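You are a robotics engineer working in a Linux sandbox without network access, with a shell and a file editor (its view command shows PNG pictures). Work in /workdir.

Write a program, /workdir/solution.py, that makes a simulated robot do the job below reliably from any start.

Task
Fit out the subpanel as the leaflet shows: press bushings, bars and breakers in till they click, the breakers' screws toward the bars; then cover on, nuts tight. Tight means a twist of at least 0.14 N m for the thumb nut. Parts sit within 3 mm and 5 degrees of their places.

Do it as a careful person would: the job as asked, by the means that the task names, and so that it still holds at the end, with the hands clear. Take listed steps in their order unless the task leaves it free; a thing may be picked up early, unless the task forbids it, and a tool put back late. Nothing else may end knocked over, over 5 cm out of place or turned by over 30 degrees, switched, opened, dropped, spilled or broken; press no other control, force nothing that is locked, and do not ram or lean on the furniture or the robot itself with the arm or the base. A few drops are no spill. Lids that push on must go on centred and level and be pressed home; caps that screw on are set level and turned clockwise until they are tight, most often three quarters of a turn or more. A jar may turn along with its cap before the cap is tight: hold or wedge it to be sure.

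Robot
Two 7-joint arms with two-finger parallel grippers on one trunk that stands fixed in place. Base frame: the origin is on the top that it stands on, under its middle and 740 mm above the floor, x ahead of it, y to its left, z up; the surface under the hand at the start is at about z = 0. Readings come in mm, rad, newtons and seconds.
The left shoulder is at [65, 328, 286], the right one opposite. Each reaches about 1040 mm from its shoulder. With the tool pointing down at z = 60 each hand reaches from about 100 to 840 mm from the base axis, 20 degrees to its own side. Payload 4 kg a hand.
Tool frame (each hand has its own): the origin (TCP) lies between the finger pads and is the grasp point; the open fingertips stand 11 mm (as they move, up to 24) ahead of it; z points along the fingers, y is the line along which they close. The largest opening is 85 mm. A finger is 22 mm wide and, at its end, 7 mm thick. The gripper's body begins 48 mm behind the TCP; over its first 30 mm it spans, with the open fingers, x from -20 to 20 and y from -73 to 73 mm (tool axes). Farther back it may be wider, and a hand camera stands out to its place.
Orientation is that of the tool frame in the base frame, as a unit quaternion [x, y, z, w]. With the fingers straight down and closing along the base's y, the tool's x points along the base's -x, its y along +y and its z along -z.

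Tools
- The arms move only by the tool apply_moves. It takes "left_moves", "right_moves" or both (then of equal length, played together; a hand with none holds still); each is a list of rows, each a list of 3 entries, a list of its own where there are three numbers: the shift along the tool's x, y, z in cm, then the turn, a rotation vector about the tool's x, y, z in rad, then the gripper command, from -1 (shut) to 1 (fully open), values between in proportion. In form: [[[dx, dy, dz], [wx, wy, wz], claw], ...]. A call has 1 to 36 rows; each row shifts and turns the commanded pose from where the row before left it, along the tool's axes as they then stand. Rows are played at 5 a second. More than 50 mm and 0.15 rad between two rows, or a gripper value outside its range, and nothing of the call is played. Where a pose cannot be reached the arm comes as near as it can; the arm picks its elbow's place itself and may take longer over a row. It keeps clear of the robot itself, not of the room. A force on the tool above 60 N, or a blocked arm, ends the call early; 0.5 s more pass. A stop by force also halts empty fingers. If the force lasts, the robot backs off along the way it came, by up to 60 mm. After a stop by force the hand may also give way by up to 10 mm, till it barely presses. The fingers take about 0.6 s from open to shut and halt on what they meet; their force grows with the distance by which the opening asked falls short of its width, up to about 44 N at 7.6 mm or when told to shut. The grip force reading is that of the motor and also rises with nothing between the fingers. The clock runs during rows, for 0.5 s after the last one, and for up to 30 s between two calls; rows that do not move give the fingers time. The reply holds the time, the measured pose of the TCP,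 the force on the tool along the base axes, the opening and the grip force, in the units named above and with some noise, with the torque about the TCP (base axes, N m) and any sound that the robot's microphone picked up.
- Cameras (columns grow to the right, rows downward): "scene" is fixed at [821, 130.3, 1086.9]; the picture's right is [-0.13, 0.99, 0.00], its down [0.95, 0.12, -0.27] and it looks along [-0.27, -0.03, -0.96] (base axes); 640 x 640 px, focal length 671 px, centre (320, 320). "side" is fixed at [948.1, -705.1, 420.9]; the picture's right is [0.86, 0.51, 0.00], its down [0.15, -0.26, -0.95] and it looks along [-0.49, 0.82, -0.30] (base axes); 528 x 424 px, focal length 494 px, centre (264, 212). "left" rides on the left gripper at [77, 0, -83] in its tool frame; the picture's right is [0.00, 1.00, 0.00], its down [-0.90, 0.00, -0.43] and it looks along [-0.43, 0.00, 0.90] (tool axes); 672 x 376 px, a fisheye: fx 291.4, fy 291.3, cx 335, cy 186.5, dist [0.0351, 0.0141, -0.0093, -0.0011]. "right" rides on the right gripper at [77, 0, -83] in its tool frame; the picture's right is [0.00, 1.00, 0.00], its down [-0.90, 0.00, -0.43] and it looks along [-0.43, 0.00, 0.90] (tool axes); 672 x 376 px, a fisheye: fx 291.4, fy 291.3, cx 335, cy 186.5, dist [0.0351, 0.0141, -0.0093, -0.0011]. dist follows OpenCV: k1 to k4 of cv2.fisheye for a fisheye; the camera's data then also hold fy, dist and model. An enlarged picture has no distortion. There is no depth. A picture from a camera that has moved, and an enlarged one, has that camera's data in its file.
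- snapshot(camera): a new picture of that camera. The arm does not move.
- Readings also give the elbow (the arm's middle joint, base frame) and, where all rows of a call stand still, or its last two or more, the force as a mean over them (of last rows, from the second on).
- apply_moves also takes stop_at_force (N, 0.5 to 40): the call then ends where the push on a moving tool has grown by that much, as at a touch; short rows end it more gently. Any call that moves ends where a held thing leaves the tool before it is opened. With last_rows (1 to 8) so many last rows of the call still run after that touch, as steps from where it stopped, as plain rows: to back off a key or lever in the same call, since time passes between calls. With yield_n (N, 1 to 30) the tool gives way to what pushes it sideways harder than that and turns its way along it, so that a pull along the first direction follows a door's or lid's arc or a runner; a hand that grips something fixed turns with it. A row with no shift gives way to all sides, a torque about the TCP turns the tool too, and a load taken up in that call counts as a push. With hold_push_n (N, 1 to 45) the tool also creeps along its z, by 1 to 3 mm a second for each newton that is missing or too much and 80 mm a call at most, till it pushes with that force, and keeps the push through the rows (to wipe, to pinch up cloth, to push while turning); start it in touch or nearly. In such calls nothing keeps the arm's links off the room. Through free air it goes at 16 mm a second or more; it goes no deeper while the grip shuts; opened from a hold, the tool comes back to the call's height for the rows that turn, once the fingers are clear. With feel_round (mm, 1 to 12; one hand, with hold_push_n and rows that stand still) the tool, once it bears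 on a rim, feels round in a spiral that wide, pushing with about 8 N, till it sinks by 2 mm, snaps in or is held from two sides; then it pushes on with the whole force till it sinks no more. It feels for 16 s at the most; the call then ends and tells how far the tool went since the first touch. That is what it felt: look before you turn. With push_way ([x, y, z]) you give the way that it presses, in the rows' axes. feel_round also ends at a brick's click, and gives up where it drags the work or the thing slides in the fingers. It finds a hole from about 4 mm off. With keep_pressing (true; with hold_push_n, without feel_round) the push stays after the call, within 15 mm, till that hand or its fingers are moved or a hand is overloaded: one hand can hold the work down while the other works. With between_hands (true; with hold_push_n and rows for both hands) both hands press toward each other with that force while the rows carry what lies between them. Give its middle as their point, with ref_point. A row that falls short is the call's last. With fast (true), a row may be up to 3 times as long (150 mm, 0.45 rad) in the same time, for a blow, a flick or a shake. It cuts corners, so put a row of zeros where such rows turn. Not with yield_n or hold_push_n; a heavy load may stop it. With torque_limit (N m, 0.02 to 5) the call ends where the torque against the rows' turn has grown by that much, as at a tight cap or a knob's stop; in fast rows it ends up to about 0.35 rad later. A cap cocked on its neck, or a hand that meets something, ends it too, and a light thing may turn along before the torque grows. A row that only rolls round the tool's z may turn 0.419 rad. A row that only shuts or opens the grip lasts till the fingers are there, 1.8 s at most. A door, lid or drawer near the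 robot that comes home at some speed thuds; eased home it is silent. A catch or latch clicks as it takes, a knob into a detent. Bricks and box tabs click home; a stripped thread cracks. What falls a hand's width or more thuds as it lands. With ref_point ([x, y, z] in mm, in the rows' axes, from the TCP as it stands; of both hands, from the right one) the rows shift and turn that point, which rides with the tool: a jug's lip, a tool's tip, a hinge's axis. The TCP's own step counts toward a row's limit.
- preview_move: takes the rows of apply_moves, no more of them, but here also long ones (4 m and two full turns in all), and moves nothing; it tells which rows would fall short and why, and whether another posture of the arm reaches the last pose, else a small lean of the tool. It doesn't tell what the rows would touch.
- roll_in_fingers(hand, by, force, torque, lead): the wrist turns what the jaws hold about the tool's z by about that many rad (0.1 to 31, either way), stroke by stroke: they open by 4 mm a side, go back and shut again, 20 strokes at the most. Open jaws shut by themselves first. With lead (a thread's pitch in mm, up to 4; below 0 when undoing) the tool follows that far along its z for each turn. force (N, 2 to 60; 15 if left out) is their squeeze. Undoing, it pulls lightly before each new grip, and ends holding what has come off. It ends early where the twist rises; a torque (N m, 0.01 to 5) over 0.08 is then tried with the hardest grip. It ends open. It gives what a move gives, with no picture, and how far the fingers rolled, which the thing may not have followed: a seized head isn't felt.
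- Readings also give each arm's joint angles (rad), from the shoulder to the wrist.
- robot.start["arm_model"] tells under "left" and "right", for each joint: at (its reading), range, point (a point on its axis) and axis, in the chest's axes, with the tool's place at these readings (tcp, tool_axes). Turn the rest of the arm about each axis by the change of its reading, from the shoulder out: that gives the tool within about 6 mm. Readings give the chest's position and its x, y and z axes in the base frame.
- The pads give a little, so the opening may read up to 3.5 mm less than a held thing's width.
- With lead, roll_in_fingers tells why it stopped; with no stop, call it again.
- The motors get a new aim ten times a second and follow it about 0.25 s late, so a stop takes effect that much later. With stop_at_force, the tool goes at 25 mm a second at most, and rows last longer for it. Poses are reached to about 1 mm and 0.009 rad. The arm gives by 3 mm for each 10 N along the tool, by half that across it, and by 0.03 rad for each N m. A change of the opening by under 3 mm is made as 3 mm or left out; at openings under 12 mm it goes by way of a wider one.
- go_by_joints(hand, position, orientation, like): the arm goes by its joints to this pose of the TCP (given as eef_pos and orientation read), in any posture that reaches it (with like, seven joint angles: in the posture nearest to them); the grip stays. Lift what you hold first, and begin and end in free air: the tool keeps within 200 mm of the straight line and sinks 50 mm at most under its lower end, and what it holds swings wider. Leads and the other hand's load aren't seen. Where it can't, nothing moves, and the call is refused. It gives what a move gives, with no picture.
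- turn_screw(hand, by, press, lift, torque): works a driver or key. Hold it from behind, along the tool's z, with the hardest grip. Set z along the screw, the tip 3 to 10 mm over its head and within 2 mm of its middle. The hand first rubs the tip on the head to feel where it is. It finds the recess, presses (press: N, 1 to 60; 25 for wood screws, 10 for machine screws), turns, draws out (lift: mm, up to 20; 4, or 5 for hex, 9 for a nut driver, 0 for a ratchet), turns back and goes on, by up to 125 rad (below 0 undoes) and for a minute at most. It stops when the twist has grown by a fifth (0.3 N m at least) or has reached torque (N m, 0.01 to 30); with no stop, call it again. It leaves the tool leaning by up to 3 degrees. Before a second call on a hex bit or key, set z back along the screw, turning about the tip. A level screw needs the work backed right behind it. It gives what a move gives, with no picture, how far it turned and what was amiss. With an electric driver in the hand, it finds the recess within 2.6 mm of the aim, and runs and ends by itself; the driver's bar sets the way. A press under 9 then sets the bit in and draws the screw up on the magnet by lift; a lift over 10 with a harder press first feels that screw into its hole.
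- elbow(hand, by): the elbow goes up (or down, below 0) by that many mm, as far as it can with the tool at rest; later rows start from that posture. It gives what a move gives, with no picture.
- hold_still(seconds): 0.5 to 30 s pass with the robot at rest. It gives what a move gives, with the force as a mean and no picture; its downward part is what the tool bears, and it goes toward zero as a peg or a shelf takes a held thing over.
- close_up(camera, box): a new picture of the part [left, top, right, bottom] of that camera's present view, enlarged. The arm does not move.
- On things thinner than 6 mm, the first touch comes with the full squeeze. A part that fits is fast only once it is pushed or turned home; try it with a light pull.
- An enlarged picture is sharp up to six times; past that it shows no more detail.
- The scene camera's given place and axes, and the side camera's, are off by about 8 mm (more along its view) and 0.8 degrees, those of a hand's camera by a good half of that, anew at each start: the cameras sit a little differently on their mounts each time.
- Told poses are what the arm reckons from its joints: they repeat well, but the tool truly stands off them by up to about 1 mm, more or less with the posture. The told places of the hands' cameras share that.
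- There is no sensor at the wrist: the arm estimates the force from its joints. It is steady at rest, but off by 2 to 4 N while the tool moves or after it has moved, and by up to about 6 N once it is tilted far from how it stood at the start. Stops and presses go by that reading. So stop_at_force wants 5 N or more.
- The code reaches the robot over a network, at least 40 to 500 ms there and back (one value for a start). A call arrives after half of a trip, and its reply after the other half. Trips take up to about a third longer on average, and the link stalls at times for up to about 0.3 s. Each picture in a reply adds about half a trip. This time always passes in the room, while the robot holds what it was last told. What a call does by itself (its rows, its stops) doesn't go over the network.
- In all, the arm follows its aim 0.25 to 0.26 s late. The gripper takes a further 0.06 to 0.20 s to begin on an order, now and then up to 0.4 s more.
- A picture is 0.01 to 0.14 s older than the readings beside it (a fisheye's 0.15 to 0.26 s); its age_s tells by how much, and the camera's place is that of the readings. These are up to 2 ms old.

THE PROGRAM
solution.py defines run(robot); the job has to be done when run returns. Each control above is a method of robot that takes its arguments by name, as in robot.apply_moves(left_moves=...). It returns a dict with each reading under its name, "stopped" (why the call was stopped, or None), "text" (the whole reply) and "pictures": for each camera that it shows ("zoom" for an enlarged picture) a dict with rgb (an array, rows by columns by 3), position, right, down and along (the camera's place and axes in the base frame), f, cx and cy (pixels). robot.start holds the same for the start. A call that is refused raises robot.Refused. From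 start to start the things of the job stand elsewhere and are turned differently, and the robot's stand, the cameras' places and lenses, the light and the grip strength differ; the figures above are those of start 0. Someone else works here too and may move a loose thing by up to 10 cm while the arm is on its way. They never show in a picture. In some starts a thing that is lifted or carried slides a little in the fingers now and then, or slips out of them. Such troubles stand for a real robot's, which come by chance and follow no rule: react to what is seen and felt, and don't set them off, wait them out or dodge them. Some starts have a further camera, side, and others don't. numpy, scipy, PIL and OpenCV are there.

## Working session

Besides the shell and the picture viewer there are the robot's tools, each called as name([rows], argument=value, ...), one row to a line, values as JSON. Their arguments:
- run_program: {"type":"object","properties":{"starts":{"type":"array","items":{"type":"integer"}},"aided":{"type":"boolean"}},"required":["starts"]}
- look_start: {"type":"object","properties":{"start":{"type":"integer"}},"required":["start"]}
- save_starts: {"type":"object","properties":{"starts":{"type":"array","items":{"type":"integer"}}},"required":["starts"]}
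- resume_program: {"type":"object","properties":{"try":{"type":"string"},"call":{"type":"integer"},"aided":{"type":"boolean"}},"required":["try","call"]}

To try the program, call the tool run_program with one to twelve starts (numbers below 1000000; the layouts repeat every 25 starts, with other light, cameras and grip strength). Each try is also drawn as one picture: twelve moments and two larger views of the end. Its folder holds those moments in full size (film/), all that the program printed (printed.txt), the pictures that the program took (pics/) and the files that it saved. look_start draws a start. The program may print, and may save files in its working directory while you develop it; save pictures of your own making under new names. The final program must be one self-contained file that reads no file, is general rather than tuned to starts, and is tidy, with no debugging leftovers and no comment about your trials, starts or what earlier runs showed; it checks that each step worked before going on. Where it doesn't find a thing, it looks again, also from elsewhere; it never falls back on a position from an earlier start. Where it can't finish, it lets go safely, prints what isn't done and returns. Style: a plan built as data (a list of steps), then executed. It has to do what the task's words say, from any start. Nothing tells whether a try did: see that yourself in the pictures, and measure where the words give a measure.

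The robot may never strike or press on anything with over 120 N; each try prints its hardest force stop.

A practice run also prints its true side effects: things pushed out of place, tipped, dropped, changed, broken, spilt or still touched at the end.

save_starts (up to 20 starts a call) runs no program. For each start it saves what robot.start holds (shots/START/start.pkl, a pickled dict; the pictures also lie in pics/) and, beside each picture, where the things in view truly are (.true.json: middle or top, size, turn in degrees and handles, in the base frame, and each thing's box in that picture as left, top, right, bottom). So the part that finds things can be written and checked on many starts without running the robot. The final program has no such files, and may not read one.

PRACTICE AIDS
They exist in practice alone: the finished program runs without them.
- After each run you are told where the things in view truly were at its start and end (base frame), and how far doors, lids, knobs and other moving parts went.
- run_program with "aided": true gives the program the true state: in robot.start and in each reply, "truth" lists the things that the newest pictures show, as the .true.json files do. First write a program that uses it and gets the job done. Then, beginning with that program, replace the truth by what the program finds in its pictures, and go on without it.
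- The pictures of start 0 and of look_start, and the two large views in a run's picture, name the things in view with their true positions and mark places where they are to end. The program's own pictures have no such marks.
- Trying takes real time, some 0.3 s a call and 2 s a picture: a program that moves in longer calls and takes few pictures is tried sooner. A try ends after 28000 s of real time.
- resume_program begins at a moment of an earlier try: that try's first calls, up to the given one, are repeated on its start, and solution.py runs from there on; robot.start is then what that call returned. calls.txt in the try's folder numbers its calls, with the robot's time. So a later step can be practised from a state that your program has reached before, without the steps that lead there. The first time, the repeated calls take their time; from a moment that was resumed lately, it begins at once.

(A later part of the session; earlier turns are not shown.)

```bash
cd /workdir/dev; cat src/f_finding.py src/g_world.py
```

```text
# ---------------------------------------------------------------- finding parts

HUES = {"red": (0, 0.5), "coral": (-33, 0.33), "orange": (-42, 0.45), "brass": (-75, 0.3),
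        "green": (-152, 0.2), "blue": (132, 0.28)}
SHADES = {"black": (-3, -0.35), "grey": (-0.7, 0.2), "white": (0, 2), "silver": (-0.6, 2),
          "dull": (-3, -0.1)}
LEANS = [turn(16 * DEG * (np.cos(way) * X + np.sin(way) * Y)) for way in np.arange(8) * np.pi / 4]
FAMILIES = sorted({kind.shape: [other for other in KINDS.values() if other.shape is kind.shape]
                   for kind in KINDS.values()}.values(), key=lambda kinds: -kinds[0].shape.radius)


@dataclass(eq=False)
class Part:
    kind: Kind
    frame: np.ndarray
    score: float = 0.0

    @property
    def middle(self):
        return carry(self.frame, self.kind.shape.middle)

    @property
    def corners(self):
        return carry(self.frame, self.kind.shape.corners)

    @property
    def blocks(self):
        return self.kind.shape.blocks(self.frame)

    @property
    def screen(self):
        return self.kind.shape, self.frame, 0.5

    def distance(self, other):
        return distances(self.blocks, other.blocks).min()


def likeness(colour, tones):
    """How well each tone matches the colour, from 0 to 1."""
    chroma = np.hypot(tones[:, 0], tones[:, 1])
    if colour in HUES:
        hue, least = HUES[colour]
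        off = np.angle((tones[:, 0] + 1j * tones[:, 1]) * np.exp(-1j * hue * DEG))
        return np.exp(-(off / (30 * DEG)) ** 4) / (1 + (0.75 * least / (chroma + 1e-6)) ** 6)
    low, high = SHADES[colour]
    off = np.maximum(0, np.maximum(low - tones[:, 2], tones[:, 2] - high))
    return np.exp(-(off / 0.4) ** 2) / (1 + (chroma / 0.25) ** 6)


def judged(kinds, frame, view, others):
    """A part of each of the kinds, which share one shape, scored by its edges and its colours."""
    shape = kinds[0].shape
    edges, count = agreement(shape, frame, view, others, 1.5 * shape.grain)
    edges *= min(1, 2.5 * count / (1 + len(shape.edges_seen_from(carry(inverse(frame), view.frame[:3, 3])))))
    labels, tones = patch_tones(view, shape, frame, others)
    parts = []
    for kind in kinds:
        score = edges
        for label, colour in kind.colours.items():
            found = np.sort(likeness(colour, tones[labels == label]))
            match = (found[len(found) // 3:].sum() + 0.25) / (len(found) - len(found) // 3 + 0.3)
            score *= 1 - (0.15 if label == "metal" else 0.6) * (1 - match)
        parts.append(Part(kind, frame, score))
    return parts


def family(kind):
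    return next(kinds for kinds in FAMILIES if kind in kinds)


def likeliest(parts, before):
    """The best of the parts, where one like the earlier sighting is given the benefit of the doubt."""
    return max(parts, key=lambda part: part.score * (1.2 if part.kind is before.kind else 1)
               * (1.1 if gap(part.frame, before.frame)[1] < 1 else 1))


def levelled(kind, frame):
    """The number of the rest nearest to the frame, and the frame tipped into that rest."""
    ups = [frame[:3, :3] @ rest[2] for rest, _ in kind.rests]
    number = int(np.argmax([up[2] for up in ups]))
    middle = carry(frame, kind.shape.middle)
    return number, pose(middle, turn(swing_between(ups[number], Z))) @ pose(-middle) @ frame


def refined(kinds, rough, view, floor, others, reach=12):
    """Parts of these kinds that the view shows near a rough frame, the likeliest first."""
    kind, eye, close = kinds[0], view.frame[:3, 3], view.camera in HANDS
    shape, middle, level = kind.shape, carry(rough, kind.shape.middle), levelled(kind, rough)[1]

    def clearance(frame):
        corners = carry(frame, shape.corners)
        return (corners[:, 2] - floor(kind, corners)).min()

    def fitted(frame, reaches, lean):
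        height, rise = clearance(frame), 8
        if not close or height < 4:
            sight = unit(carry(frame, shape.middle) - eye)
            frame, rise = shifted(frame, sight * height / -sight[2]), 0.3
        return fit(shape, frame, view, np.multiply(reaches, shape.grain), (10, 10, rise, lean, lean, 0.2), others)

    def starts(frame, tilts):
        yaws = (0,) if kind.turns > 2 else np.array([-5, 0, 5]) * shape.grain / shape.radius
        turned = [pose(middle, tilt @ turn(Z * yaw)) @ pose(-middle) @ frame for tilt, yaw in product(tilts, yaws)]
        guesses = [moved for guess in turned for moved in nearer_and_farther(view, shape, guess, (-15, 0, 15) if close else (0,))]
        return [found for _, found in search(view, shape, guesses, pose(middle), reach, 1.5 * shape.grain, 1)]

    trials, parts = [(frame, 0.002) for frame in starts(level, [UPRIGHT]) + [level] * close], []
    if kind.leans:
        trials += [(frame, 0.15) for frame in starts(level, LEANS) + starts(rough, [UPRIGHT])]
    for frame, lean in trials:
        frame = fitted(fitted(frame, (4, 4, 3), lean), (3, 3, 2), lean)
        for twin in [np.eye(4)] + [spin(Z * np.pi)] * ("metal" in kind.colours):
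            for part in judged(kinds, fitted(frame @ twin, (2.5, 2, 1.5, 1.2), lean), view, others):
                part.score *= (1 - lean * (0.25 if close else 0.7)) * (0.85 if clearance(part.frame) > 4 else 1)
                parts.append(part)
    return sorted(parts, key=lambda part: -part.score)


def sightings(kinds, areas, floor, others, count):
    """Likely parts of these kinds, the likeliest first.  An area is a view, a frame on the board and a reach."""
    kind, shape, peaks = kinds[0], kinds[0].shape, []
    for view, centre, reach in areas:
        place = np.r_[centre[:2, 3], floor(kind, centre[:3, 3])]
        guesses = [frame for rest, span in kind.rests
                   for frame in turned_about(shape, centre[:3, :3] @ rest, place, 6 * shape.grain / shape.radius, span)]
        plane = pose(carry(guesses[-1], shape.middle), centre[:3, :3])
        for score, frame in search(view, shape, guesses, plane, reach, 2 * shape.grain, count):
            peaks.append((score + max(part.score for part in judged(kinds, frame, view, others)), frame, view))
    chosen = []
    for _, frame, view in sorted(peaks, key=lambda peak: -peak[0]):
        middle = carry(frame, shape.middle)
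        near = [other for other, _ in chosen if np.linalg.norm(carry(other, shape.middle) - middle) < 0.5 * shape.radius]
        if len(chosen) < count and len(near) < 2 + kind.leans:
            chosen.append((frame, view))
    return sorted((part for frame, view in chosen for part in refined(kinds, frame, view, floor, others)),
                  key=lambda part: -part.score)


def slid(shape, guesses, view, reach, count):
    """The guesses, slid across the line of sight to where they match best."""
    plane = pose(carry(guesses[0], shape.middle), view.frame[:3, :3] @ FINGERS_DOWN)
    return [frame for _, frame in search(view, shape, guesses, plane, reach, 0.8 * shape.grain ** 3, count)]


def in_fingers(expected, tool, pads, view, own):
    """The part as the view shows it between the pads, where it may have slid and swivelled."""
    kind, shape = expected.kind, expected.kind.shape
    angles = (0, -0.1, 0.1, -0.2, 0.2, -0.35, 0.35) if kind.leans else (0,)
    guesses = [nudged(expected.frame, pads, np.r_[0 * Z, tool[:3, 1] * angle]) for angle in angles]
    side = 0.7 if own else 3
    spread = (5, side, 4, 0.02 * side, 0.15 if kind.leans else 0.04, 0.02 * side)
    starts = guesses[:3] + [frame for guess in guesses for frame in slid(shape, [guess], view, 12, 2)]
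    _, frame = best_fit(shape, starts, view, (3, 3, 2, 2, 1.5, 1, 0.8), spread, expected=expected.frame, axes=tool[:3, :3])
    twins = [frame]
    if "metal" in kind.colours:
        twins.append(fit(shape, frame @ spin(Z * np.pi), view, (1.5, 1), spread, axes=tool[:3, :3]))
    return likeliest([part for twin in twins for part in judged(family(kind), twin, view, [])], expected)


def near_seat(kind, seat, view, others):
    """The part as the view shows it on or beside its seat."""
    starts = [seat] + slid(kind.shape, [seat], view, 12, 2)
    _, frame = best_fit(kind.shape, starts, view, (3, 3, 2, 2, 1.5, 1), (5, 5, 2, 0.05, 0.05, 0.05), others=others, expected=seat)
    return judged([kind], frame, view, others)[0]
# ---------------------------------------------------------------- what is known of the bench

TILE = 118.0
NEAR_TILES = list(product((-270, -50, 170, 390), (-155, 70)))
FAR_TILES = [(x, y) for x, y in product((-490, -270, -50, 170, 390, 610), (-155, 70, 295)) if (x, y) not in NEAR_TILES]


class World:
    """The panel, the parts that are in it and the things that lie about."""

    def __init__(self, rig, cameras):
        self.rig, self.cameras = rig, cameras
        self.bench = self.panel = None
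        self.loose, self.ghosts, self.seats = [], [], []
        stand = Shape(1e3).block(-65, 65, -65, 65, 0, 900)
        for x, y, _ in (arm.shoulder for arm in rig.arms.values()):
            stand.block(x - 50, x + 50, y - 50, y + 50, 0, 190)
        self.stand = stand.done().blocks(np.eye(4))

    def things(self, without=None):
        seated = [Part(kind, self.panel @ seat) for kind, seat in self.seats]
        return [Part(PANEL, self.panel)] + seated + [part for part in self.loose if part is not without]

    def screens(self, without=None):
        return [thing.screen for thing in self.things(without)]

    def obstacles(self, without=None):
        """Blocks round everything; the bench is set a little lower, since fingertips work close above it."""
        if self.bench is None:
            return np.r_[self.stand, BENCH.blocks(pose(Z * 280))]
        blocks = [self.stand, BENCH.blocks(shifted(self.bench, -Z * 1.5))]
        for thing in self.things(without):
            blocks.append(thing.blocks)
            blocks[-1][:, 3:6] += 12 * (thing.kind.name == "leaflet")
        return np.concatenate(blocks)

    def floor(self, kind, points):
        """The height at which a thing of this kind would lie at each of the points."""
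        x, y, _ = carry(inverse(self.bench), points).T
        covered = any(seated.name == "cover" for seated, _ in self.seats)
        within = RIM + 2 if covered else np.where(np.abs(y) < 38, SLOT_FLOOR, FLOOR)
        heights = BOARD_TOP + np.where((np.abs(x) < 122) & (np.abs(y) < 97), within, 12 * (kind.name == "cover"))
        return heights * ((np.abs(x) < 356) & (np.abs(y + 50) < 166) & (kind.name != "leaflet"))

    def missing(self, kind):
        return kind.count - sum(thing.kind is kind for thing in self.things())

    def admit(self, parts, least):
        """Takes on those of the parts that are likely enough, still missing and not within another thing."""
        for part in parts:
            part.score *= 0.75 ** sum(np.linalg.norm(part.middle - ghost) < 15 for ghost in self.ghosts)
        for part in sorted(parts, key=lambda part: -part.score):
            if part.score > least and self.missing(part.kind) > 0 and all(
                    part.distance(thing) > -6 for thing in self.things() if part.kind.name != "leaflet"):
                self.loose.append(part)

    def find(self, families, areas, least, in_panel=False):
        """Searches the areas for what is missing of these families, large things first."""
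        for kinds in families:
            kinds = [kind for kind in kinds if self.missing(kind) > 0]
            if kinds:
                chosen, screens = areas(kinds[0]), self.screens()
                for view, _, _ in chosen:
                    view.pass_over(screens[in_panel:] + [(edge, self.bench, 0) for edge in BENCH_EDGES])
                count = 4 + 3 * sum(map(self.missing, kinds)) + 16 * in_panel
                self.admit(sightings(kinds, chosen, self.floor, screens, count), least)

    def survey(self, wanted):
        """Brings the list of loose things up to date from the scene camera; the arms must be out of its way."""
        overview = lru_cache(None)(self.cameras.overview)

        @lru_cache(None)
        def tile(x, y):
            return self.cameras.look("scene", carry(self.bench, rectangle(x, x, y, y, 20, -TILE - 47)))

        def view_of(kind, x, y):
            return overview() if kind.shape.radius > 80 else tile(x, y)

        def areas(tiles):
            return lambda kind: [(view_of(kind, x, y), self.bench @ pose((x, y, 0)), TILE) for x, y in (
                NEAR_TILES + FAR_TILES if kind.shape.radius > 80 else tiles)]

        earlier = []
        for part in self.loose:
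            place = carry(inverse(self.bench), part.middle)[:2]
            view = view_of(part.kind, *min(NEAR_TILES + FAR_TILES, key=lambda centre: np.abs(place - centre).max()))
            earlier.append(self.checked(part, view))
        self.loose = []
        self.admit(earlier, 0.4)
        for least in (0.52, 0.42, 0.32):
            self.find(FAMILIES, areas(NEAR_TILES), least)
        if not any(part.kind is wanted and part.score > 0.42 for part in self.loose):
            doubtful = [part for part in self.loose if part.kind is wanted]
            self.loose = [part for part in self.loose if part.kind is not wanted]
            self.find([[wanted]], areas(FAR_TILES), 0.42)
            self.find([[wanted]], lambda kind: [(view_of(kind, 0, 0), self.bench, TILE)], 0.42, True)
            self.admit(doubtful, 0)

    def checked(self, part, view):
        """The part with its score in a new scene picture; it keeps its frame unless it has shifted."""
        shape, screens = part.kind.shape, self.screens(part)
        if view.shows(part.corners + Z * 3, screens).mean() < 0.25:
            return part
        frame = fit(shape, part.frame, view, np.multiply((4, 3, 2, 2, 1.5), shape.grain), (4, 4, 0.5, 0.02, 0.02, 0.05), screens)
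        seen = judged([part.kind], frame, view, screens)[0]
        if np.linalg.norm(seen.middle - part.middle) < 3:
            seen.frame = part.frame
        return seen

    def inspect(self, hand, target):
        """Measures the target and its neighbours with the hand's camera."""
        view = self.cameras.look(hand, ball(target.middle, target.kind.shape.radius + 45))
        neighbours = [part for part in self.loose if part is not target and part.kind.leans and part.distance(target) < 28]
        for part in [target] + neighbours:
            found = refined(family(part.kind), part.frame, view, self.floor, self.screens(part), 14 if part is target else 6)
            best = likeliest(found, part)
            if best.score > (0.33 if part is target else 0.5):
                part.kind, part.frame, part.score = best.kind, best.frame, best.score
            elif part is target:
                self.forget(target)
                raise Trouble(f"the {target.kind.name} is not where it was seen")

    def forget(self, part):
        self.loose.remove(part)
        self.ghosts.append(part.middle)

    def measured(self, view, shape, frame, screens, spread):
        starts = [frame @ pose(step) for step in (0 * Z, *ball(0 * Z, 2.5)[[0, 1, 3, 4]])]
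        return best_fit(shape, starts, view, (4, 3, 3, 2, 1.5, 1.5, 1, 1), spread, expected=frame, others=screens)

    def measure_panel(self, hand, held=()):
        """Sets the panel's frame to what this hand's camera shows."""
        view = self.cameras.look(hand, carry(self.panel, PANEL.shape.corners))
        score, frame = self.measured(view, PANEL.shape, self.panel, [*self.screens()[1:], *held], (5, 5, 2, 0.003, 0.003, 0.02))
        if score < 0.45:
            raise Trouble("the panel is not seen clearly")
        self.panel = frame

    def measure_stud(self, hand, place, held):
        """Sets the panel's frame by the cover that lies on it, and then by the stud at this place."""
        lid, foot = pose(Z * RIM), pose(place)
        view = self.cameras.look(hand, ball(carry(self.panel, place), 90))
        score, cover = self.measured(view, KINDS["cover"].shape, self.panel @ lid, held, (3, 3, 1, 0.003, 0.003, 0.01))
        if score < 0.3:
            raise Trouble("the cover is not seen clearly")
        panel = cover @ inverse(lid)
        view = self.cameras.look(hand, ball(carry(panel, place), 25))
        stud = fit(STUD, panel @ foot, view, (1.5, 1.2, 1, 0.8, 0.8), (0.8, 0.8, 0.1, 0.001, 0.001, 0.001), held)
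        self.panel = stud @ inverse(foot)
```

```bash
cd /workdir/dev; cat src/h_planning.py; cat x_dev.py x_cut.py build.py
```

```text
# ---------------------------------------------------------------- choosing grips

LOOK_BACK, HOVER, STANDOFF, STEEPEST = 90.0, 70.0, 50.0, 48 * DEG


@dataclass(eq=False)
class Grip:
    """The tool's frame in the frame of the part that it holds."""
    kind: Kind
    frame: np.ndarray
    width: float
    seats: bool
    cost: float = 0.0
    measured: bool = False

    def hand(self, tool, wider=0.0):
        return hand_shape(round(min(85, self.width + wider), 1)).blocks(tool)

    def part(self, tool):
        return Part(self.kind, tool @ inverse(self.frame))

    def body(self, tool):
        return np.r_[self.hand(tool), self.part(tool).blocks]


@lru_cache(None)
def grips(kind):
    """Every way to take a part of this kind without touching it elsewhere."""
    found, solid = [], kind.shape.blocks(np.eye(4))
    for clamp, step, side, back in product(kind.clamps, range(24), (1, -1), (0, 2.5, 5)):
        approach = turn(clamp.axis * step * 15 * DEG) @ (X if clamp.axis[2] else -Z)
        place = clamp.centre + approach * (clamp.depth - back - fingertip(clamp.width))
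        frame = pose(place, np.c_[np.cross(side * clamp.axis, approach), side * clamp.axis, approach])
        cost = 0.4 * back + 0.3 * min(step % 6, -step % 6) + 0.12 * abs(clamp.centre[0]) * clamp.seats
        grip = Grip(kind, frame, clamp.width, clamp.seats, cost)
        if distances(grip.hand(frame, 2), solid, 1).min() > -0.3:
            found.append(grip)
    return found


@dataclass(eq=False)
class Move:
    """Where a hand is to go with a grip, and how wide it opens there."""
    cost: float
    hand: str
    tool: np.ndarray
    grip: Grip
    wider: float = 0.0
    part: Part = None
    taker: Grip = None

    @property
    def opening(self):
        return min(85.0, self.grip.width + self.wider)


def cheapest(options, judge, enough, limit=np.inf):
    """The best of the first `enough` feasible moves; an option is a least cost and the judge's arguments."""
    moves = []
    for least, *arguments in sorted(options, key=lambda option: option[0]):
        if least >= limit or len(moves) == enough:
            break
        move = judge(*arguments)
        if move:
            move.cost += least
            moves.append(move)
            limit = min(limit, move.cost)
    return min(moves, key=lambda move: move.cost, default=None)


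@lru_cache(None)
def takers(grip):
    """The seating grips that another hand can take while this one holds, each with its cost."""
    given, found = np.concatenate([grip.hand(grip.frame)] + [grip.hand(backed(grip.frame, back), 12) for back in (0, 25)]), []
    for taker in grips(grip.kind):
        if taker.seats and taker.frame[2, 2] < -0.9 and taker.frame[:3, 2] @ grip.frame[:3, 2] < 0.55:
            room = distances(given, taker.hand(taker.frame), 10).min()
            for back in (0, 25, STANDOFF):
                if room > 2.5:
                    room = min(room, distances(grip.hand(grip.frame), taker.hand(backed(taker.frame, back), 14), 10).min())
            if room > 2.5:
                found.append((taker.cost + 6 * tilt_of(taker.frame) + tightness(room, 10), taker))
    return found


def tightness(room, wanted):
    return 3 * max(0.0, 1 - room / wanted) ** 2


class Planner:
    """Plans how a part gets to its seat, for the bench as it now stands.  `failures` are tool frames to avoid."""

    def __init__(self, rig, world, step, failures):
        self.rig, self.world, self.step, self.failures = rig, world, step, failures
        self.obstacles = world.obstacles()
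        self.seating, self.handing, self.setting_down, self.free_spots = (
            lru_cache(None)(method) for method in (self.seating, self.handing, self.setting_down, self.free_spots))

    def strain(self, hand, *tools):
        """The cost of the arm's postures for these frames, the first of which is where it works."""
        arm, slack = self.rig.arms[hand], 1.0
        for tool in tools:
            angles = arm.posture(tool)
            if angles is None or arm.slack(angles) < 0.12 or arm.room(angles, self.obstacles) < 6:
                return None
            slack = min(slack, arm.slack(angles))
        failed = sum(distance < 15 and angle < 0.4 for distance, angle in (gap(tools[0], tool) for tool in self.failures))
        return tightness(slack, 0.6) + 3 * failed

    def detour(self, hand, tool):
        distance, angle = gap(self.rig.tool(hand), tool)
        return 0.001 * distance + 0.15 * angle + 0.6 * (distance > 130 or angle > 0.2)

    def lowering(self, hand, grip, tool, least):
        """The move that brings a held part straight down to the tool's frame and lets it go, or None."""
        for wider in (10, 6):
            stations = [grip.hand(shifted(tool, Z * up), more) for up in (0, 15, 35) for more in (0, wider)]
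            room = distances(np.concatenate(stations), self.obstacles, 4).min()
            if room > (1.5 if wider > 6 else least):
                strain = self.strain(hand, tool, shifted(tool, Z * HOVER))
                return None if strain is None else Move(strain + tightness(room, 4), hand, tool, grip, wider)
        return None

    def seating(self, hand, grip):
        if not grip.seats or grip.kind is not self.step.kind or tilt_of(grip.frame) > self.step.steepest:
            return None
        tools = [self.world.panel @ self.step.seat @ same @ grip.frame for same in grip.kind.symmetries]
        return cheapest([(6 * tilt_of(tool) + self.detour(hand, tool), tool) for tool in tools],
                        lambda tool: self.lowering(hand, grip, tool, -2.0 if grip.measured else 0.5), 6)

    def handing(self, hand, grip):
        """The move that offers the part to the other hand, which can then seat it; or None."""
        def judge(taker):
            seating = self.seating(OTHER[hand], taker)
            move = self.meeting(hand, grip, taker) if seating else None
            if move:
                move.cost += seating.cost - 6 * tilt_of(taker.frame)
            return move

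        return cheapest(takers(grip), judge, 4) if grip.kind is self.step.kind else None

    def meeting(self, hand, grip, taker):
        """Where two hands with these grips can meet, low over the board and beside the panel."""
        across = unit(grip.frame[:3, 2] - taker.frame[:3, 2])
        down = unit(grip.frame[:3, 2] + taker.frame[:3, 2] + 1e-3 * np.cross(across, taker.frame[:3, 1]))
        down = unit(down - across * (down @ across))

        def judge(place, yaw):
            way = turn(Z * yaw) @ Y * -SIDE[hand]
            frame = pose(place, np.c_[-Z, way, np.cross(-Z, way)] @ np.c_[down, across, np.cross(down, across)].T)
            giver, receiver = (frame @ pose(-grip.kind.shape.middle) @ each.frame for each in (grip, taker))
            if distances(np.r_[grip.body(giver), taker.hand(receiver, 14)], self.obstacles, 20).min() < 20:
                return None
            strains = (self.strain(hand, giver, backed(giver, 70)), self.strain(OTHER[hand], receiver, backed(receiver, STANDOFF)))
            return None if None in strains else Move(sum(strains), hand, giver, grip, 12, taker=taker)

        places = [(cost + rise / 100, carry(self.world.bench, (x, y, 120 + rise))) for rise in (0, 50) for cost, x, y in (
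            (0, 230, -70), (0.2, 230, 30), (0.3, -240, -40), (0.6, 60, -160), (0.7, -80, -160), (2, 0, 0))]
        return cheapest([(cost + abs(yaw), place, yaw) for cost, place in places for yaw in (0, -0.45, 0.45)], judge, 3, 3.0)

    def free_spots(self, kind):
        """Places on the board with room all round and within easy reach, each with its cost."""
        spots = np.array(list(product(np.arange(-310, 311, 20), np.arange(-170, 71, 20), [0])), float)
        spots, half = carry(self.world.bench, spots), 0.75 * kind.shape.radius
        cubes = np.c_[spots + Z * 35, np.tile([half, half, 30, *self.world.bench[:3, :3].ravel()], (len(spots), 1))]
        rooms = distances(cubes, np.r_[self.world.stand, self.obstacles[len(self.world.stand) + len(BENCH.boxes):]], 45)
        reaches = np.min([np.linalg.norm((spots - arm.shoulder)[:, :2], axis=1) for arm in self.rig.arms.values()], 0)
        costs = [tightness(room, 40) + max(0, abs(reach - 480) - 110) / 30 for room, reach in zip(rooms, reaches)]
        chosen = []
        for k in np.argsort(costs):
            if rooms[k] > 4 and all(np.linalg.norm(spots[k] - spot) > 70 for _, spot in chosen):
                chosen.append((costs[k], spots[k]))
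        return chosen[:8]

    def setting_down(self, hand, grip):
        """The move that lays the part on a free spot, upright if the grip allows it; or None."""
        kind, options = grip.kind, []
        for (number, (rest, _)), (cost, spot) in product(enumerate(kind.rests), self.free_spots(kind)):
            for frame in turned_about(kind.shape, rest, spot, 30 * DEG):
                tool = frame @ grip.frame
                if tilt_of(tool) < STEEPEST:
                    options.append((cost + 3 * bool(number) + tilt_of(tool) + self.detour(hand, tool), tool))
        return cheapest(options, lambda tool: self.lowering(hand, grip, tool, 1.0), 3)

    def sequels(self, grip):
        """The ways to go on from a grip, each with its least cost."""
        ways = [(16, self.setting_down)]
        if grip.kind is self.step.kind:
            ways.append((4, self.handing))
            if grip.seats and tilt_of(grip.frame) <= self.step.steepest:
                ways.append((2 * tilt_of(grip.frame), self.seating))
        return ways

    def picking(self, parts, hands=HANDS):
        """The best move to take one of the parts, or None."""
        around = {part: self.world.obstacles(part) for part in parts}
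        screens = {part: self.world.screens(part) for part in parts}

        @lru_cache(None)
        def access(part, grip, same):
            """The cost of getting the fingers to the grip and how much wider they open for it; or None."""
            tool = part.frame @ part.kind.symmetries[same] @ grip.frame
            if distances(grip.hand(tool, 9), around[part], 1).min() < 0.7:
                return None
            rooms = {wider: distances(np.concatenate([grip.hand(tool)] + [
                grip.hand(backed(tool, back), wider) for back in (0, 18, 45, LOOK_BACK)]), around[part], 5).min() for wider in (16, 9)}
            cost, wider = min((tightness(room, 5) + (wider < 16), wider) for wider, room in rooms.items())
            eye, top = carry(backed(tool, LOOK_BACK), (77, 0, -83)), part.corners + Z * 3
            hidden = np.any([shape.hides(frame, eye, top) for shape, frame, _ in screens[part]], 0).mean()
            return (cost + 3 * hidden, wider) if rooms[wider] > 0.7 else None

        def judge(part, grip, same, hand, tool, sequel):
            way_in = access(part, grip, same)
            strain = way_in and self.strain(hand, tool, backed(tool, LOOK_BACK), shifted(tool, Z * 80))
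            after = None if strain is None else sequel(hand, grip)
            return after and Move(way_in[0] + strain + after.cost, hand, tool, grip, way_in[1], part)

        options = []
        for part in parts:
            for same, grip in product(range(max(1, part.kind.turns // 2)), grips(part.kind)):
                tool = part.frame @ part.kind.symmetries[same] @ grip.frame
                if tilt_of(tool) < STEEPEST:
                    cost = grip.cost + 2 * tilt_of(tool) + 8 * max(0, 0.55 - part.score)
                    options += [(cost + least + self.detour(hand, tool), part, grip, same, hand, tool, sequel)
                                for hand, (least, sequel) in product(hands, self.sequels(grip))]
        return cheapest(options, judge, 60)

    def next_pick(self):
        """A part for the step, or else one that is in the way of it."""
        wanted = [part for part in self.world.loose if part.kind is self.step.kind]
        if not wanted:
            raise Trouble(f"no {self.step.kind.name} is seen")
        move = self.picking(wanted) or self.picking(
            [part for part in self.world.loose if part.kind.clamps and part.kind.shape.radius < 80
             and part not in wanted and min(map(part.distance, wanted)) < 25])
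        if move is None:
            raise Trouble(f"no {self.step.kind.name} can be taken")
        return move
# ---- dev hooks
import sys, time, pickle, traceback, builtins
np.set_printoptions(precision=1,suppress=True,linewidth=200)
LOG=open('log.txt','w',buffering=1); REC=open('rec.pkl','wb'); JOB=[None]; N=[0]; T0=time.time()
def log(*a): builtins.print(*a,file=LOG)
def now(): return JOB[0].rig.reading['time_s'] if JOB[0] else 0
def print(*a): log('PRINT',*a); builtins.print('%.0f #%d'%(now(),N[0]),str(' '.join(map(str,a)))[:130])
def slim(x): return {k:({c:{a:b for a,b in p.items() if a!='rgb'} for c,p in v.items()} if k=='pictures' else v) for k,v in x.items()}
class Proxy:
    def __init__(s,r): s.r=r; s.start=r.start; s.Refused=r.Refused; pickle.dump(('start',0,r.start),REC)
    def __getattr__(s,name):
        def f(**k):
            N[0]+=1
            try: x=getattr(s.r,name)(**k)
            except s.Refused as e: log('  #%d REFUSED'%N[0],name,e); raise
            pickle.dump(('reply',N[0],name,slim(x),k),REC); REC.flush()
            h='left' if 'left_moves' in k else 'right' if 'right_moves' in k else k.get('hand')
            if h:
                ex=[l for l in x['text'].splitlines() if not l.startswith(('left','right','chest','time_s','truth','stops so'))]
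                o={a:b for a,b in k.items() if a in('stop_at_force','hold_push_n','feel_round','by','torque_limit')}
                log('  #%d %.0f %s %s n%d'%(N[0],x['time_s'],h[0],name[:5],len(k.get(h+'_moves',[]))),o or '',np.array(x[h+'_eef_pos']),'F',np.array(x[h+'_contact_force']),'w',x[h+'_grip_width'],' | '.join(ex).replace('the force on the tool changed by as much as asked','touch')[:200])
            return x
        return f
def state():
    j=JOB[0]; W=j.world
    return dict(loose=[(p.kind.name,p.frame,p.score) for p in W.loose],ghosts=list(W.ghosts),seats=[(k.name,s) for k,s in W.seats],panel=W.panel,bench=W.bench,mounts=dict(j.cameras.mounts),
      held={h:(g.kind.name,g.frame,g.width,g.seats) for h,g in j.held.items()},step=j.step and j.step.name,failures=list(j.failures),asked=dict(j.rig.asked),reading=slim(j.rig.reading))
def show(p):
    f=inverse(JOB[0].world.bench)@p.frame
    return '%s %s up%s yaw%.0f s%.2f'%(p.kind.name[:6],p.middle.round(),(10*f[2,:3]).round().astype(int),heading(f[:3,0])/DEG,p.score)
def enc(a):
    return ('part',JOB[0].world.loose.index(a)) if isinstance(a,Part) else ('kind',a.name) if isinstance(a,Kind) else a if isinstance(a,(str,tuple)) else None
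def hook(cls,name,after=None):
    f=getattr(cls,name)
    def g(self,*a,**k):
        n=N[0]; s=state(); pickle.dump(('state',n,name,[enc(x) for x in a],s),REC); t=time.process_time()
        try: r=f(self,*a,**k)
        except Trouble as e: log('@%d'%n,name,'TROUBLE',e); raise
        if after: log('@%d'%n,name,'cpu%.0f'%(time.process_time()-t),after(s,r,*a))
        return r
    setattr(cls,name,g)
def diff(a,b): v=as_six(inverse(a)@b); return '%s %s'%(v[:3],v[3:]/DEG)
def a_survey(s,r,k):
    W=JOB[0].world; old=[f for _,f,_ in s['loose']]; new=[p for p in W.loose if not any(gap(p.frame,f)[0]<1e-6 for f in old)]
    gone=[show(Part(KINDS[n],f,c)) for n,f,c in s['loose'] if not any(gap(p.frame,f)[0]<1e-6 for p in W.loose)]
    return 'missing %s'%[k.name for k in KINDS.values() if W.missing(k)>0]+''.join('\n      new '+show(p) for p in new)+''.join('\n      gone '+p for p in gone)
hook(World,'survey',a_survey)
hook(World,'inspect',lambda s,r,h,p:show(p)+' moved '+diff(s['loose'][JOB[0].world.loose.index(p)][1],p.frame))
hook(World,'measure_panel',lambda s,r,*a:diff(JOB[0].world.bench,JOB[0].world.panel))
hook(World,'measure_stud',lambda s,r,*a:diff(JOB[0].world.bench,JOB[0].world.panel))
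hook(Job,'examine',lambda s,r,h,k:'s%.2f %s %s'%(r.score,JOB[0].held[k].kind.name,diff(inverse(s['held'][k][1]),inverse(JOB[0].held[k].frame))))
hook(Job,'in_place',lambda s,r,h,p:'%s %s'%(r,diff(JOB[0].world.panel@JOB[0].step.seat,p.frame)))
hook(Job,'lower',lambda s,r,*a:'%.1f'%r)
hook(Planner,'next_pick',lambda s,m:'%s w%d tilt%.0f cost%.1f %s'%(m.hand,m.grip.width,tilt_of(m.tool)/DEG,m.cost,show(m.part)))
hook(Job,'let_go',lambda s,r,*a:'off '+diff(JOB[0].world.panel@JOB[0].step.seat,pose(r.frame[:3,3],JOB[0].world.panel[:3,:3]))[:-16])
_al=Cameras.align
def align(self,h,a,b): r=_al(self,h,a,b); log('align',h,len(b),as_six(self.mounts[h])*[1,1,1,1e3,1e3,1e3],r[:3,3]); return r
Cameras.align=align
for _n in('hand_over','set_down','recover','bring_home'): hook(Job,_n)
_init=Job.__init__
def init(self,r): _init(self,r); JOB[0]=self
Job.__init__=init
_fit=Job.fit_part
def fit_part(self,st): log('=== %s at %.0f s, #%d, real %.0f'%(st.name,now(),N[0],time.time()-T0)); pickle.dump(('state',N[0],'step',[st.name],state()),REC); _fit(self,st)
Job.fit_part=fit_part
_run=run
def run(robot):
    try: _run(Proxy(robot))
    except Exception: log(traceback.format_exc()); builtins.print(traceback.format_exc()[-500:])
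    REC.flush()
del PLAN[7:]
import sys,glob,os
os.chdir(os.path.dirname(os.path.abspath(__file__)))
def source(extra=()):
    return '\n\n'.join(open(f).read().rstrip('\n')+'\n' for f in sorted(glob.glob('src/*.py'))+list(extra))
if __name__=='__main__':
    open('../solution.py','w').write(source(sys.argv[1:]))
    print(len(open('../solution.py').read().splitlines()),'lines')
```

```bash
cd /workdir/dev; cat src/i_job.py
```

```text
# ---------------------------------------------------------------- doing the job

ATTEMPTS, NUT_TWIST, NUT_PITCH, NUT_TRAVEL = 8, 0.25, 0.8, 4.2
PROBES = [0 * Z] + [circle(0, 0, radius, 0, 8)[k] for radius in (1.7, 3.4) for k in (0, 4, 2, 6, 1, 5, 3, 7)]


class Job:
    def __init__(self, robot):
        self.rig = Rig(robot)
        self.cameras = Cameras(self.rig)
        self.world = World(self.rig, self.cameras)
        self.held, self.failures, self.step = {}, [], None

    def planner(self):
        return Planner(self.rig, self.world, self.step, self.failures)

    # ---- getting about

    def move(self, hand, goal, opening=None):
        width = round(max(self.rig.width(hand), opening or 0))
        body = self.held[hand].body if hand in self.held else hand_shape(width).blocks
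        self.rig.travel(hand, goal, body, np.r_[self.world.obstacles(), self.rig.blocks(OTHER[hand])], opening)

    def rise(self, hand, by):
        self.rig.sure(self.rig.go(hand, shifted(self.rig.aims[hand], Z * by), step=25))

    def park(self, hand):
        bearing, arm = SIDE[hand] * 65 * DEG, self.rig.arms[hand]
        goal = fingers_down(np.r_[arm.shoulder[:2], HIGH] + turn(Z * bearing) @ X * 430, bearing)
        if self.rig.joints(hand)[1] < -0.2 and self.world.bench is None:
            self.rise(hand, HIGH + 30 - self.rig.tool(hand)[2, 3])
            self.rig.sure(self.rig.by_joints(hand, goal, arm.posture(goal)))
        if gap(self.rig.tool(hand), goal)[0] > 20:
            self.move(hand, goal)

    def get_ready(self):
        """Finds the panel, and corrects the three cameras' places by it."""
        for hand in HANDS:
            self.rise(hand, HIGH - self.rig.tool(hand)[2, 3])
            self.park(hand)
        view, centre = self.cameras.overview(), np.array([450, 0, BOARD_TOP])
        peaks = search(view, PANEL.shape, turned_about(PANEL.shape, UPRIGHT, centre, 4 * DEG), pose(centre + Z * 25), 300, 3, 6)
        frames = [fit(PANEL.shape, frame, view, (8, 6, 5, 4, 3, 3, 3), (30, 30, 0.1, 0.01, 0.01, 0.2)) for _, frame in peaks]
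        rough = max((judged([PANEL], frame, view, [])[0] for frame in frames), key=lambda part: part.score).frame

        def sighting(camera):
            picture = self.cameras.look(camera, carry(rough, PANEL.shape.corners))
            score, frame = sight_panel(picture, rough)
            if score < 0.5:
                raise Trouble(f"the {camera} camera does not show the panel clearly")
            return picture.told, frame

        for camera in self.cameras.mounts:
            self.cameras.mounts[camera] = np.eye(4)
        (told, seen), panels = sighting("scene"), []
        low = np.r_[self.world.stand, BENCH.blocks(shifted(rough, Z * 100))]
        for hand in HANDS:
            bearing = heading(rough[:3, 3] - self.rig.arms[hand].shoulder)
            tools = [self.cameras.aim(hand, rough[:3, 3] + Z * 25, 270, turn(Z * (bearing + SIDE[hand] * yaw * DEG))
                                      @ turn(Y * lean * DEG) @ fingers_down(0 * Z, 0)[:3, :3])
                     for yaw, lean in ((70, 0), (0, -22), (-70, 0))]
            self.move(hand, shifted(tools[0], Z * (HIGH - tools[0][2, 3])))
            found, pads = [], []
            for tool in tools:
                self.rig.travel(hand, tool, hand_shape(85).blocks, low)
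                found.append(sighting(hand))
                view = self.cameras.look(hand, carry(self.rig.tool(hand), ball(PADS.middle, 65) * [0.4, 1, 0.4]))
                score, frame = sight_pads(view, self.rig.tool(hand))
                pads += [(view.told, frame, self.rig.tool(hand))] * bool(score > 0.6)
            if not pads:
                raise Trouble(f"the {hand} camera does not show its fingers clearly")
            panels.append(self.cameras.align(hand, found, pads))
            self.rise(hand, HIGH - self.rig.tool(hand)[2, 3])
            self.park(hand)
        panel = pose(np.mean(panels, 0)[:3, 3], turn(Z * heading(np.mean(panels, 0)[:3, 0])))
        self.cameras.mounts["scene"] = inverse(told) @ panel @ inverse(seen) @ told
        self.world.panel, self.world.bench = panel, shifted(panel, Z * (BOARD_TOP - panel[2, 3]))

    # ---- taking, passing on and letting go

    def holds(self, hand, grip):
        return self.rig.asked[hand] == 0 and -4.5 < self.rig.width(hand) - grip.width < 2.5

    def close_on(self, hand, grip, tool, opening, start):
        """Goes in from `start` mm back, feeling for anything in the way, and shuts the fingers."""
        self.rig.sure(self.rig.go(hand, backed(tool, start), opening))
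        self.rig.settle(hand, backed(tool, start))
        stopped = self.rig.go(hand, tool, step=5, stop_at_force=10)["stopped"]
        if gap(self.rig.tool(hand), tool)[0] > 3:
            self.failures.append(tool)
            self.rig.go(hand, backed(tool, start), step=25)
            raise Trouble(f"the {hand} hand did not get to the {grip.kind.name}: {stopped}")
        self.rig.grip(hand, 0)
        if not self.holds(hand, grip):
            width = self.rig.width(hand)
            self.failures.append(tool)
            self.rig.grip(hand, opening)
            self.rig.go(hand, backed(tool, start), step=25)
            raise Trouble(f"the {hand} hand shut to {width} mm, not on the {grip.kind.name}")
        self.held[hand] = grip

    def pick(self, move):
        hand, part = move.hand, move.part
        for _ in range(3):
            self.failures.append(move.tool)
            self.move(hand, backed(move.tool, LOOK_BACK), move.opening)
            self.world.inspect(hand, part)
            self.failures.pop()
            move = self.planner().picking([part], [hand])
            if move is None:
                raise Trouble(f"the {part.kind.name} lies otherwise than it seemed")
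            distance, angle = gap(self.rig.tool(hand), backed(move.tool, LOOK_BACK))
            if distance < 30 and angle < 0.3:
                break
        self.move(hand, backed(move.tool, LOOK_BACK), move.opening)
        try:
            self.close_on(hand, move.grip, move.tool, move.opening, 30)
        finally:
            self.world.loose.remove(part)
        self.rise(hand, max(30, 100 - part.corners[:, 2].min()))
        return hand

    def examine(self, hand, holder):
        """Measures with one hand's camera how the part sits in the holder's fingers."""
        grip, tool = self.held[holder], self.rig.tool(holder)
        if not self.holds(holder, grip):
            raise Trouble(f"the {grip.kind.name} has left the {holder} hand")
        expected = grip.part(tool)
        view = self.cameras.look(hand, np.r_[expected.corners, ball(expected.middle, grip.kind.shape.radius + 8)])
        seen = in_fingers(expected, tool, carry(tool, Z * (fingertip(grip.width) - 5)), view, hand == holder)
        if seen.score < 0.25:
            raise Trouble(f"the {grip.kind.name} is not seen in the {holder} hand")
        self.held[holder] = Grip(seen.kind, inverse(seen.frame) @ tool, grip.width, grip.seats, measured=True)
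        return seen

    def hand_over(self, move):
        giver, taker = move.hand, OTHER[move.hand]
        self.move(giver, move.tool)
        for _ in range(2):
            tool = self.held[giver].part(self.rig.tool(giver)).frame @ move.taker.frame
            self.move(taker, backed(tool, STANDOFF), min(85, move.taker.width + 14))
            part = self.examine(taker, giver)
            distance, angle = gap(tool, part.frame @ move.taker.frame)
            if part.kind is not move.taker.kind or angle > 1:
                self.park(taker)
                return giver
            if distance < 5 and angle < 0.1:
                break
        tool = part.frame @ move.taker.frame
        if distances(move.taker.hand(tool, 14), self.rig.blocks(giver)).min() < 1:
            raise Trouble(f"the {part.kind.name} has slid too far to be passed on")
        self.close_on(taker, move.taker, tool, min(85, move.taker.width + 14), 30)
        del self.held[giver]
        self.rig.grip(giver, move.opening)
        self.rig.sure(self.rig.go(giver, backed(self.rig.tool(giver), 70), step=25))
        self.park(giver)
        return taker

    def lower(self, hand, tool, beyond):
        """Goes down to the tool's frame and beyond until something is felt; gives the height left."""
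        self.rig.go(hand, shifted(tool, -Z * beyond), step=2.5, stop_at_force=7)
        if not self.holds(hand, self.held[hand]):
            raise Trouble(f"the {self.held[hand].kind.name} has left the {hand} hand")
        return self.rig.tool(hand)[2, 3] - tool[2, 3]

    def let_go(self, hand, opening):
        for _ in range(3):
            if self.rig.force(hand)[2] > 8:
                self.rise(hand, (self.rig.force(hand)[2] - 4) / STIFFNESS)
        part = self.held.pop(hand).part(self.rig.tool(hand))
        self.rig.grip(hand, opening)
        part.score = 0.6
        self.world.loose.append(part)
        return part

    def set_down(self, hand):
        move = self.planner().setting_down(hand, self.held[hand])
        if move is None:
            raise Trouble(f"there is no room to lay the {self.held[hand].kind.name} down")
        self.move(hand, shifted(move.tool, Z * HOVER))
        self.rig.sure(self.rig.go(hand, shifted(move.tool, Z * 25)))
        self.lower(hand, move.tool, 10)
        self.let_go(hand, move.opening)
        self.rise(hand, LOOK_BACK)

    # ---- putting in

    def hover(self, hand):
        """Measures the held part and its seat from just above; gives the move that seats it."""
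        for _ in range(3):
            move = self.planner().seating(hand, self.held[hand])
            if move:
                self.move(hand, shifted(move.tool, Z * HOVER))
                self.examine(hand, hand)
                self.step.sight(self, hand)
                move = self.planner().seating(hand, self.held[hand])
            if move and gap(self.rig.tool(hand), move.tool)[1] < 0.3:
                return move
        raise Trouble(f"the {self.step.kind.name} sits badly in the {hand} hand")

    def probe(self, hand, tool):
        """Touches down at the tool's frame, then all round it while the part stands on the rim of its seat."""
        clicks, touches = self.rig.clicks, []

        def touch(offset):
            target = shifted(tool, self.world.panel[:3, :3] @ offset)
            if touches:
                self.rise(hand, 3)
            self.rig.sure(self.rig.go(hand, shifted(target, Z * (self.rig.aims[hand] - tool)[2, 3])))
            return self.lower(hand, target, 6) - self.step.touch

        for offset in PROBES:
            height = touch(offset)
            touches.append((height + 0.15 * np.linalg.norm(offset), offset))
            if self.rig.clicks > clicks or height < max(1.8, np.median([each for each, _ in touches]) - 2.5):
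                return True
        return touch(min(touches, key=lambda each: each[0])[1]) < 4

    def bring_home(self, hand):
        """Lowers the held part into its seat; gives the move that has it there."""
        for _ in range(3):
            move = self.hover(hand)
            beside = shifted(move.tool, self.world.panel[:3, :3] @ self.step.aside + Z * self.step.above)
            self.rig.sure(self.rig.go(hand, shifted(beside, Z * (HOVER - self.step.above))))
            if not self.rig.go(hand, beside, step=5, stop_at_force=10)["stopped"]:
                drift = (self.rig.tool(hand) - beside)[:3, 3] * [1, 1, 0]
                if self.probe(hand, shifted(move.tool, -drift)):
                    return move
            self.rise(hand, HOVER - (self.rig.tool(hand) - move.tool)[2, 3])
        self.failures.append(move.tool)
        raise Trouble(f"the {self.step.kind.name} does not go into its place")

    def sight_open_panel(self, hand):
        self.world.measure_panel(hand, [self.held[hand].part(self.rig.tool(hand)).screen])

    def sight_nothing(self, hand):
        """The cover hides the panel, which this hand has measured just before."""

    def sight_stud(self, hand):
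        self.world.measure_stud(hand, self.step.place, [self.held[hand].part(self.rig.tool(hand)).screen])

    def in_place(self, hand, part):
        """Whether the hand's camera shows the part on the step's seat."""
        seat = self.world.panel @ self.step.seat
        view = self.cameras.look(hand, ball(part.middle, part.kind.shape.radius + 15))
        seen = near_seat(part.kind, seat, view, self.world.screens(part)[1:])
        distance, angle = gap(seen.frame, seat)
        if seen.score > 0.3:
            part.frame = seen.frame
        return seen.score > 0.25 and distance < 3.5 and angle < 5 * DEG

    def press_from_above(self, hand, yaw):
        """Presses on the part with the tips of the shut fingers until it clicks."""
        top = carry(self.world.panel @ self.step.seat, self.step.top)
        tool, clicks = fingers_down(top + Z * fingertip(0), yaw), self.rig.clicks
        self.rig.grip(hand, 0)
        self.rig.sure(self.rig.go(hand, shifted(tool, Z * 15)))
        self.rig.go(hand, shifted(tool, -Z * 5), step=2.5, stop_at_force=7)
        for force in (30, 45):
            if self.rig.clicks == clicks:
                self.rig.push(hand, force)
        while self.rig.clicks == clicks and 35 < self.rig.force(hand)[2] < 52 and self.rig.aims[hand][2, 3] > tool[2, 3] - 30:
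            self.rig.go(hand, shifted(self.rig.aims[hand], -Z * 1.5))
        self.rig.go(hand, shifted(tool, Z * HOVER), step=20)

    def press_in(self, hand):
        """Presses the part until it clicks: in the grip first, then with shut fingers from above."""
        clicks = self.rig.clicks
        move = self.bring_home(hand)
        for force in self.step.forces:
            if self.rig.clicks == clicks:
                self.rig.push(hand, force)
        part = self.let_go(hand, move.opening)
        self.rise(hand, HOVER)
        if self.rig.clicks == clicks and self.in_place(hand, part):
            self.press_from_above(hand, heading(move.tool[:3, 0]))
        if self.rig.clicks == clicks:
            raise Trouble(f"the {part.kind.name} did not click")
        return part

    def lay_on(self, hand):
        move = self.bring_home(hand)
        self.rig.push(hand, 10)
        part = self.let_go(hand, move.opening)
        self.rise(hand, HOVER + 40)
        if not self.in_place(hand, part):
            raise Trouble("the cover does not lie flat on the panel")
        return part

    def screw_on(self, hand):
        self.bring_home(hand)
        self.rig.push(hand, 5)
        nut, tight = self.held.pop(hand).part(self.rig.tool(hand)), False
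        self.world.loose.append(nut)
        for _ in range(6):
            if not tight:
                reply = self.rig.call("roll_in_fingers", hand=hand, by=24, force=20, torque=NUT_TWIST, lead=NUT_PITCH)
                tight = "twist" in (reply["stopped"] or "") and reply["fingers rolled"] < 1
        self.rig.asked[hand] = self.rig.width(hand)
        self.rise(hand, HOVER)
        if not (self.in_place(hand, nut) and tight):
            raise Trouble("the nut is not tight on the cover")
        return nut

    # ---- one step of the plan

    def advance(self):
        """Brings the step nearer to its end; tells whether it is done."""
        if not self.held:
            for hand in HANDS:
                self.park(hand)
            self.world.survey(self.step.kind)
            move = self.planner().next_pick()
            if move.part.kind.name == "cover":
                self.move(move.hand, shifted(self.planner().seating(move.hand, move.grip).tool, Z * 130))
                self.world.measure_panel(move.hand)
            self.pick(move)
        hand, grip = next(iter(self.held.items()))
        planner = self.planner()
        if planner.seating(hand, grip):
            self.world.loose.remove(self.step.action(self, hand))
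            self.world.seats.append((self.step.kind, self.step.seat))
            return True
        if planner.handing(hand, grip):
            self.hand_over(planner.handing(hand, grip))
        else:
            self.set_down(hand)
        return False

    def recover(self):
        """Lays down what is still held and takes the hands clear."""
        for hand in sorted(HANDS, key=lambda hand: hand in self.held):
            if hand in self.held and not self.holds(hand, self.held[hand]):
                del self.held[hand]
            if self.rig.tool(hand)[2, 3] < 170:
                self.rig.go(hand, shifted(self.rig.tool(hand), Z * 60), step=20)
            if hand in self.held:
                self.set_down(hand)
            self.park(hand)

    def fit_part(self, step):
        if step is not self.step:
            self.step, self.failures = step, []
        if not any(self.advance() for _ in range(10)):
            raise Trouble(f"the {step.kind.name} cannot be brought upright")

    def persist(self, name, action):
        """Tries an action until it works, tidying up after each failure; tells whether it did."""
        for attempt in range(ATTEMPTS):
            try:
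                if attempt:
                    self.recover()
                action()
                return True
            except Trouble as trouble:
                print(f"{name}: {trouble}")
        return False


# ---------------------------------------------------------------- the plan

@dataclass(eq=False)
class Step:
    """One part to go to its place, which is given in the panel's frame."""
    name: str
    kind: Kind
    place: tuple
    action: callable = Job.press_in
    sight: callable = Job.sight_open_panel
    above: float = 12.0
    touch: float = 1.7
    aside: tuple = (0, 0, 0)
    top: tuple = (0, 0, 0)
    forces: tuple = (15, 25, 35, 45)
    steepest: float = 32 * DEG

    @property
    def seat(self):
        return pose(self.place)


SLOTS = [("60 A", 1.5), ("20 A", 3), ("15 A", 4), ("15 A", 5), ("30 A", 6), ("20 A", 7), ("15 A", 8)]
PLAN = [
    *(Step(f"bushing {number}", KINDS["bushing"], (x, y, 2.0), top=(0, 0, 16), forces=(15, 25, 32))
      for number, (x, y) in enumerate(HOLES, 1)),
    *(Step(name, KINDS[name], (x, y, FLOOR), top=(0, 0, 21), forces=(15, 25, 35, 42)) for name, (x, y) in HOLDERS.items()),
    *(Step(f"{rating} breaker in slot {int(slot)}", KINDS[f"{rating} breaker"], (slot_x(slot), 0, SLOT_FLOOR),
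           aside=(2.5, 0, 0), top=(0, -9, 58), steepest=20 * DEG) for rating, slot in SLOTS),
    Step("cover", KINDS["cover"], (0, 0, RIM), Job.lay_on, Job.sight_nothing, above=26, touch=0, steepest=8 * DEG),
    *(Step(f"thumb nut {number}", KINDS["nut"], (x, y, RIM + 2), Job.screw_on, Job.sight_stud, above=18,
           touch=NUT_TRAVEL, steepest=5 * DEG) for number, (x, y) in enumerate(STUDS, 1)),
]


def run(robot):
    job = Job(robot)
    left = list(PLAN)
    if job.persist("getting ready", job.get_ready):
        while left and job.persist(left[0].name, partial(job.fit_part, left[0])):
            left.pop(0)
    job.persist("taking the hands clear", job.recover)
    print("Not done: " + ", ".join(step.name for step in left) if left else "The subpanel is fitted out.")
```

```bash
cd /workdir/dev; echo 'del PLAN[13:]' > x_cut.py; python build.py x_dev.py x_cut.py; cat rp.py; cat t17.py
```

```text
2023 lines
"""Replays recorded moments: job=at(run,n,name) gives a Job whose robot answers with the recorded replies from call n+1."""
from lib import *
import lib
np.set_printoptions(precision=1)
_C={}
def rec(run):
    if run not in _C:
        R=records(f'../runs/{run}/rec.pkl'); _C[run]=(R[0][2],{r[1]:r for r in R if r[0]=='reply'},[r for r in R if r[0]=='state'])
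    return _C[run]
@lru_cache(None)
def files(run):
    R=rec(run)[1]; ns=[n for n in R if R[n][3].get('pictures')]
    fs=sorted(glob.glob(f'../runs/{run}/pics/*.png'),key=lambda f:int(os.path.basename(f).split('_')[0])); fs=[f for f in fs if int(os.path.basename(f).split('_')[0])]
    return dict(zip(ns,fs[-len(ns):] if len(fs)>len(ns)+1 else fs))
def reply(run,n):
    x=dict(rec(run)[1][n][3]); x['pictures']={c:dict(p,rgb=np.array(Image.open(files(run)[n]).convert('RGB'))) for c,p in x.get('pictures',{}).items()}
    return x
class Replay:
    class Refused(Exception): pass
    def __init__(s,run,n): s.run,s.n,s.start=run,n,rec(run)[0]
    def __getattr__(s,name):
        def f(**k):
            s.n+=1; assert rec(s.run)[1][s.n][2]==name,(name,s.n); return reply(s.run,s.n)
        return f
def moments(run,name): return [r[1] for r in rec(run)[2] if r[2]==name]
def at(run,n,name):
    _,_,_,args,s=[r for r in rec(run)[2] if r[1]==n and r[2]==name][-1]; j=Job(Replay(run,n)); W=j.world
    W.loose=[Part(KINDS[k],f,c) for k,f,c in s['loose']]; W.ghosts=list(s['ghosts']); W.seats=[(KINDS[k],f) for k,f in s['seats']]; W.panel,W.bench=s['panel'],s['bench']
    j.cameras.mounts.update(s['mounts']); j.held={h:Grip(KINDS[k],f,w,st) for h,(k,f,w,st) in s['held'].items()}
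    j.step=next((p for p in PLAN if p.name==s['step']),None); j.failures=list(s['failures']); j.rig.asked=dict(s['asked']); j.rig.reading=s['reading']
    j.args=[W.loose[a[1]] if isinstance(a,tuple) and a[0]=='part' else KINDS[a[1]] if isinstance(a,tuple) and a[0]=='kind' else a for a in args]
    look=j.cameras.look; j.views=[]
    j.cameras.look=lambda *a:(j.views.append(look(*a)),j.views[-1])[1]
    return j
def diff(a,b): v=as_six(inverse(a)@b); return '%s %s'%(v[:3],v[3:]/DEG)
from rp import *
for run,ns in(('014_start0',(160,)),('014_start4',(369,))):
  for n in ns:
    j=at(run,n,'inspect'); f=j.args[1].frame; j.world.inspect(*j.args); p=j.args[1]; print(n,p.score,diff(f,p.frame))
for run in('014_start0','014_start4'):
  for n in moments(run,'examine')[::2]:
    j=at(run,n,'examine'); h=j.args[1]; f=j.held[h].part(j.rig.tool(h)).frame; t=time.time(); p=j.examine(*j.args); print(n,p.kind.name,'%.2f'%p.score,diff(f,p.frame),'%.1f'%(time.time()-t))
```

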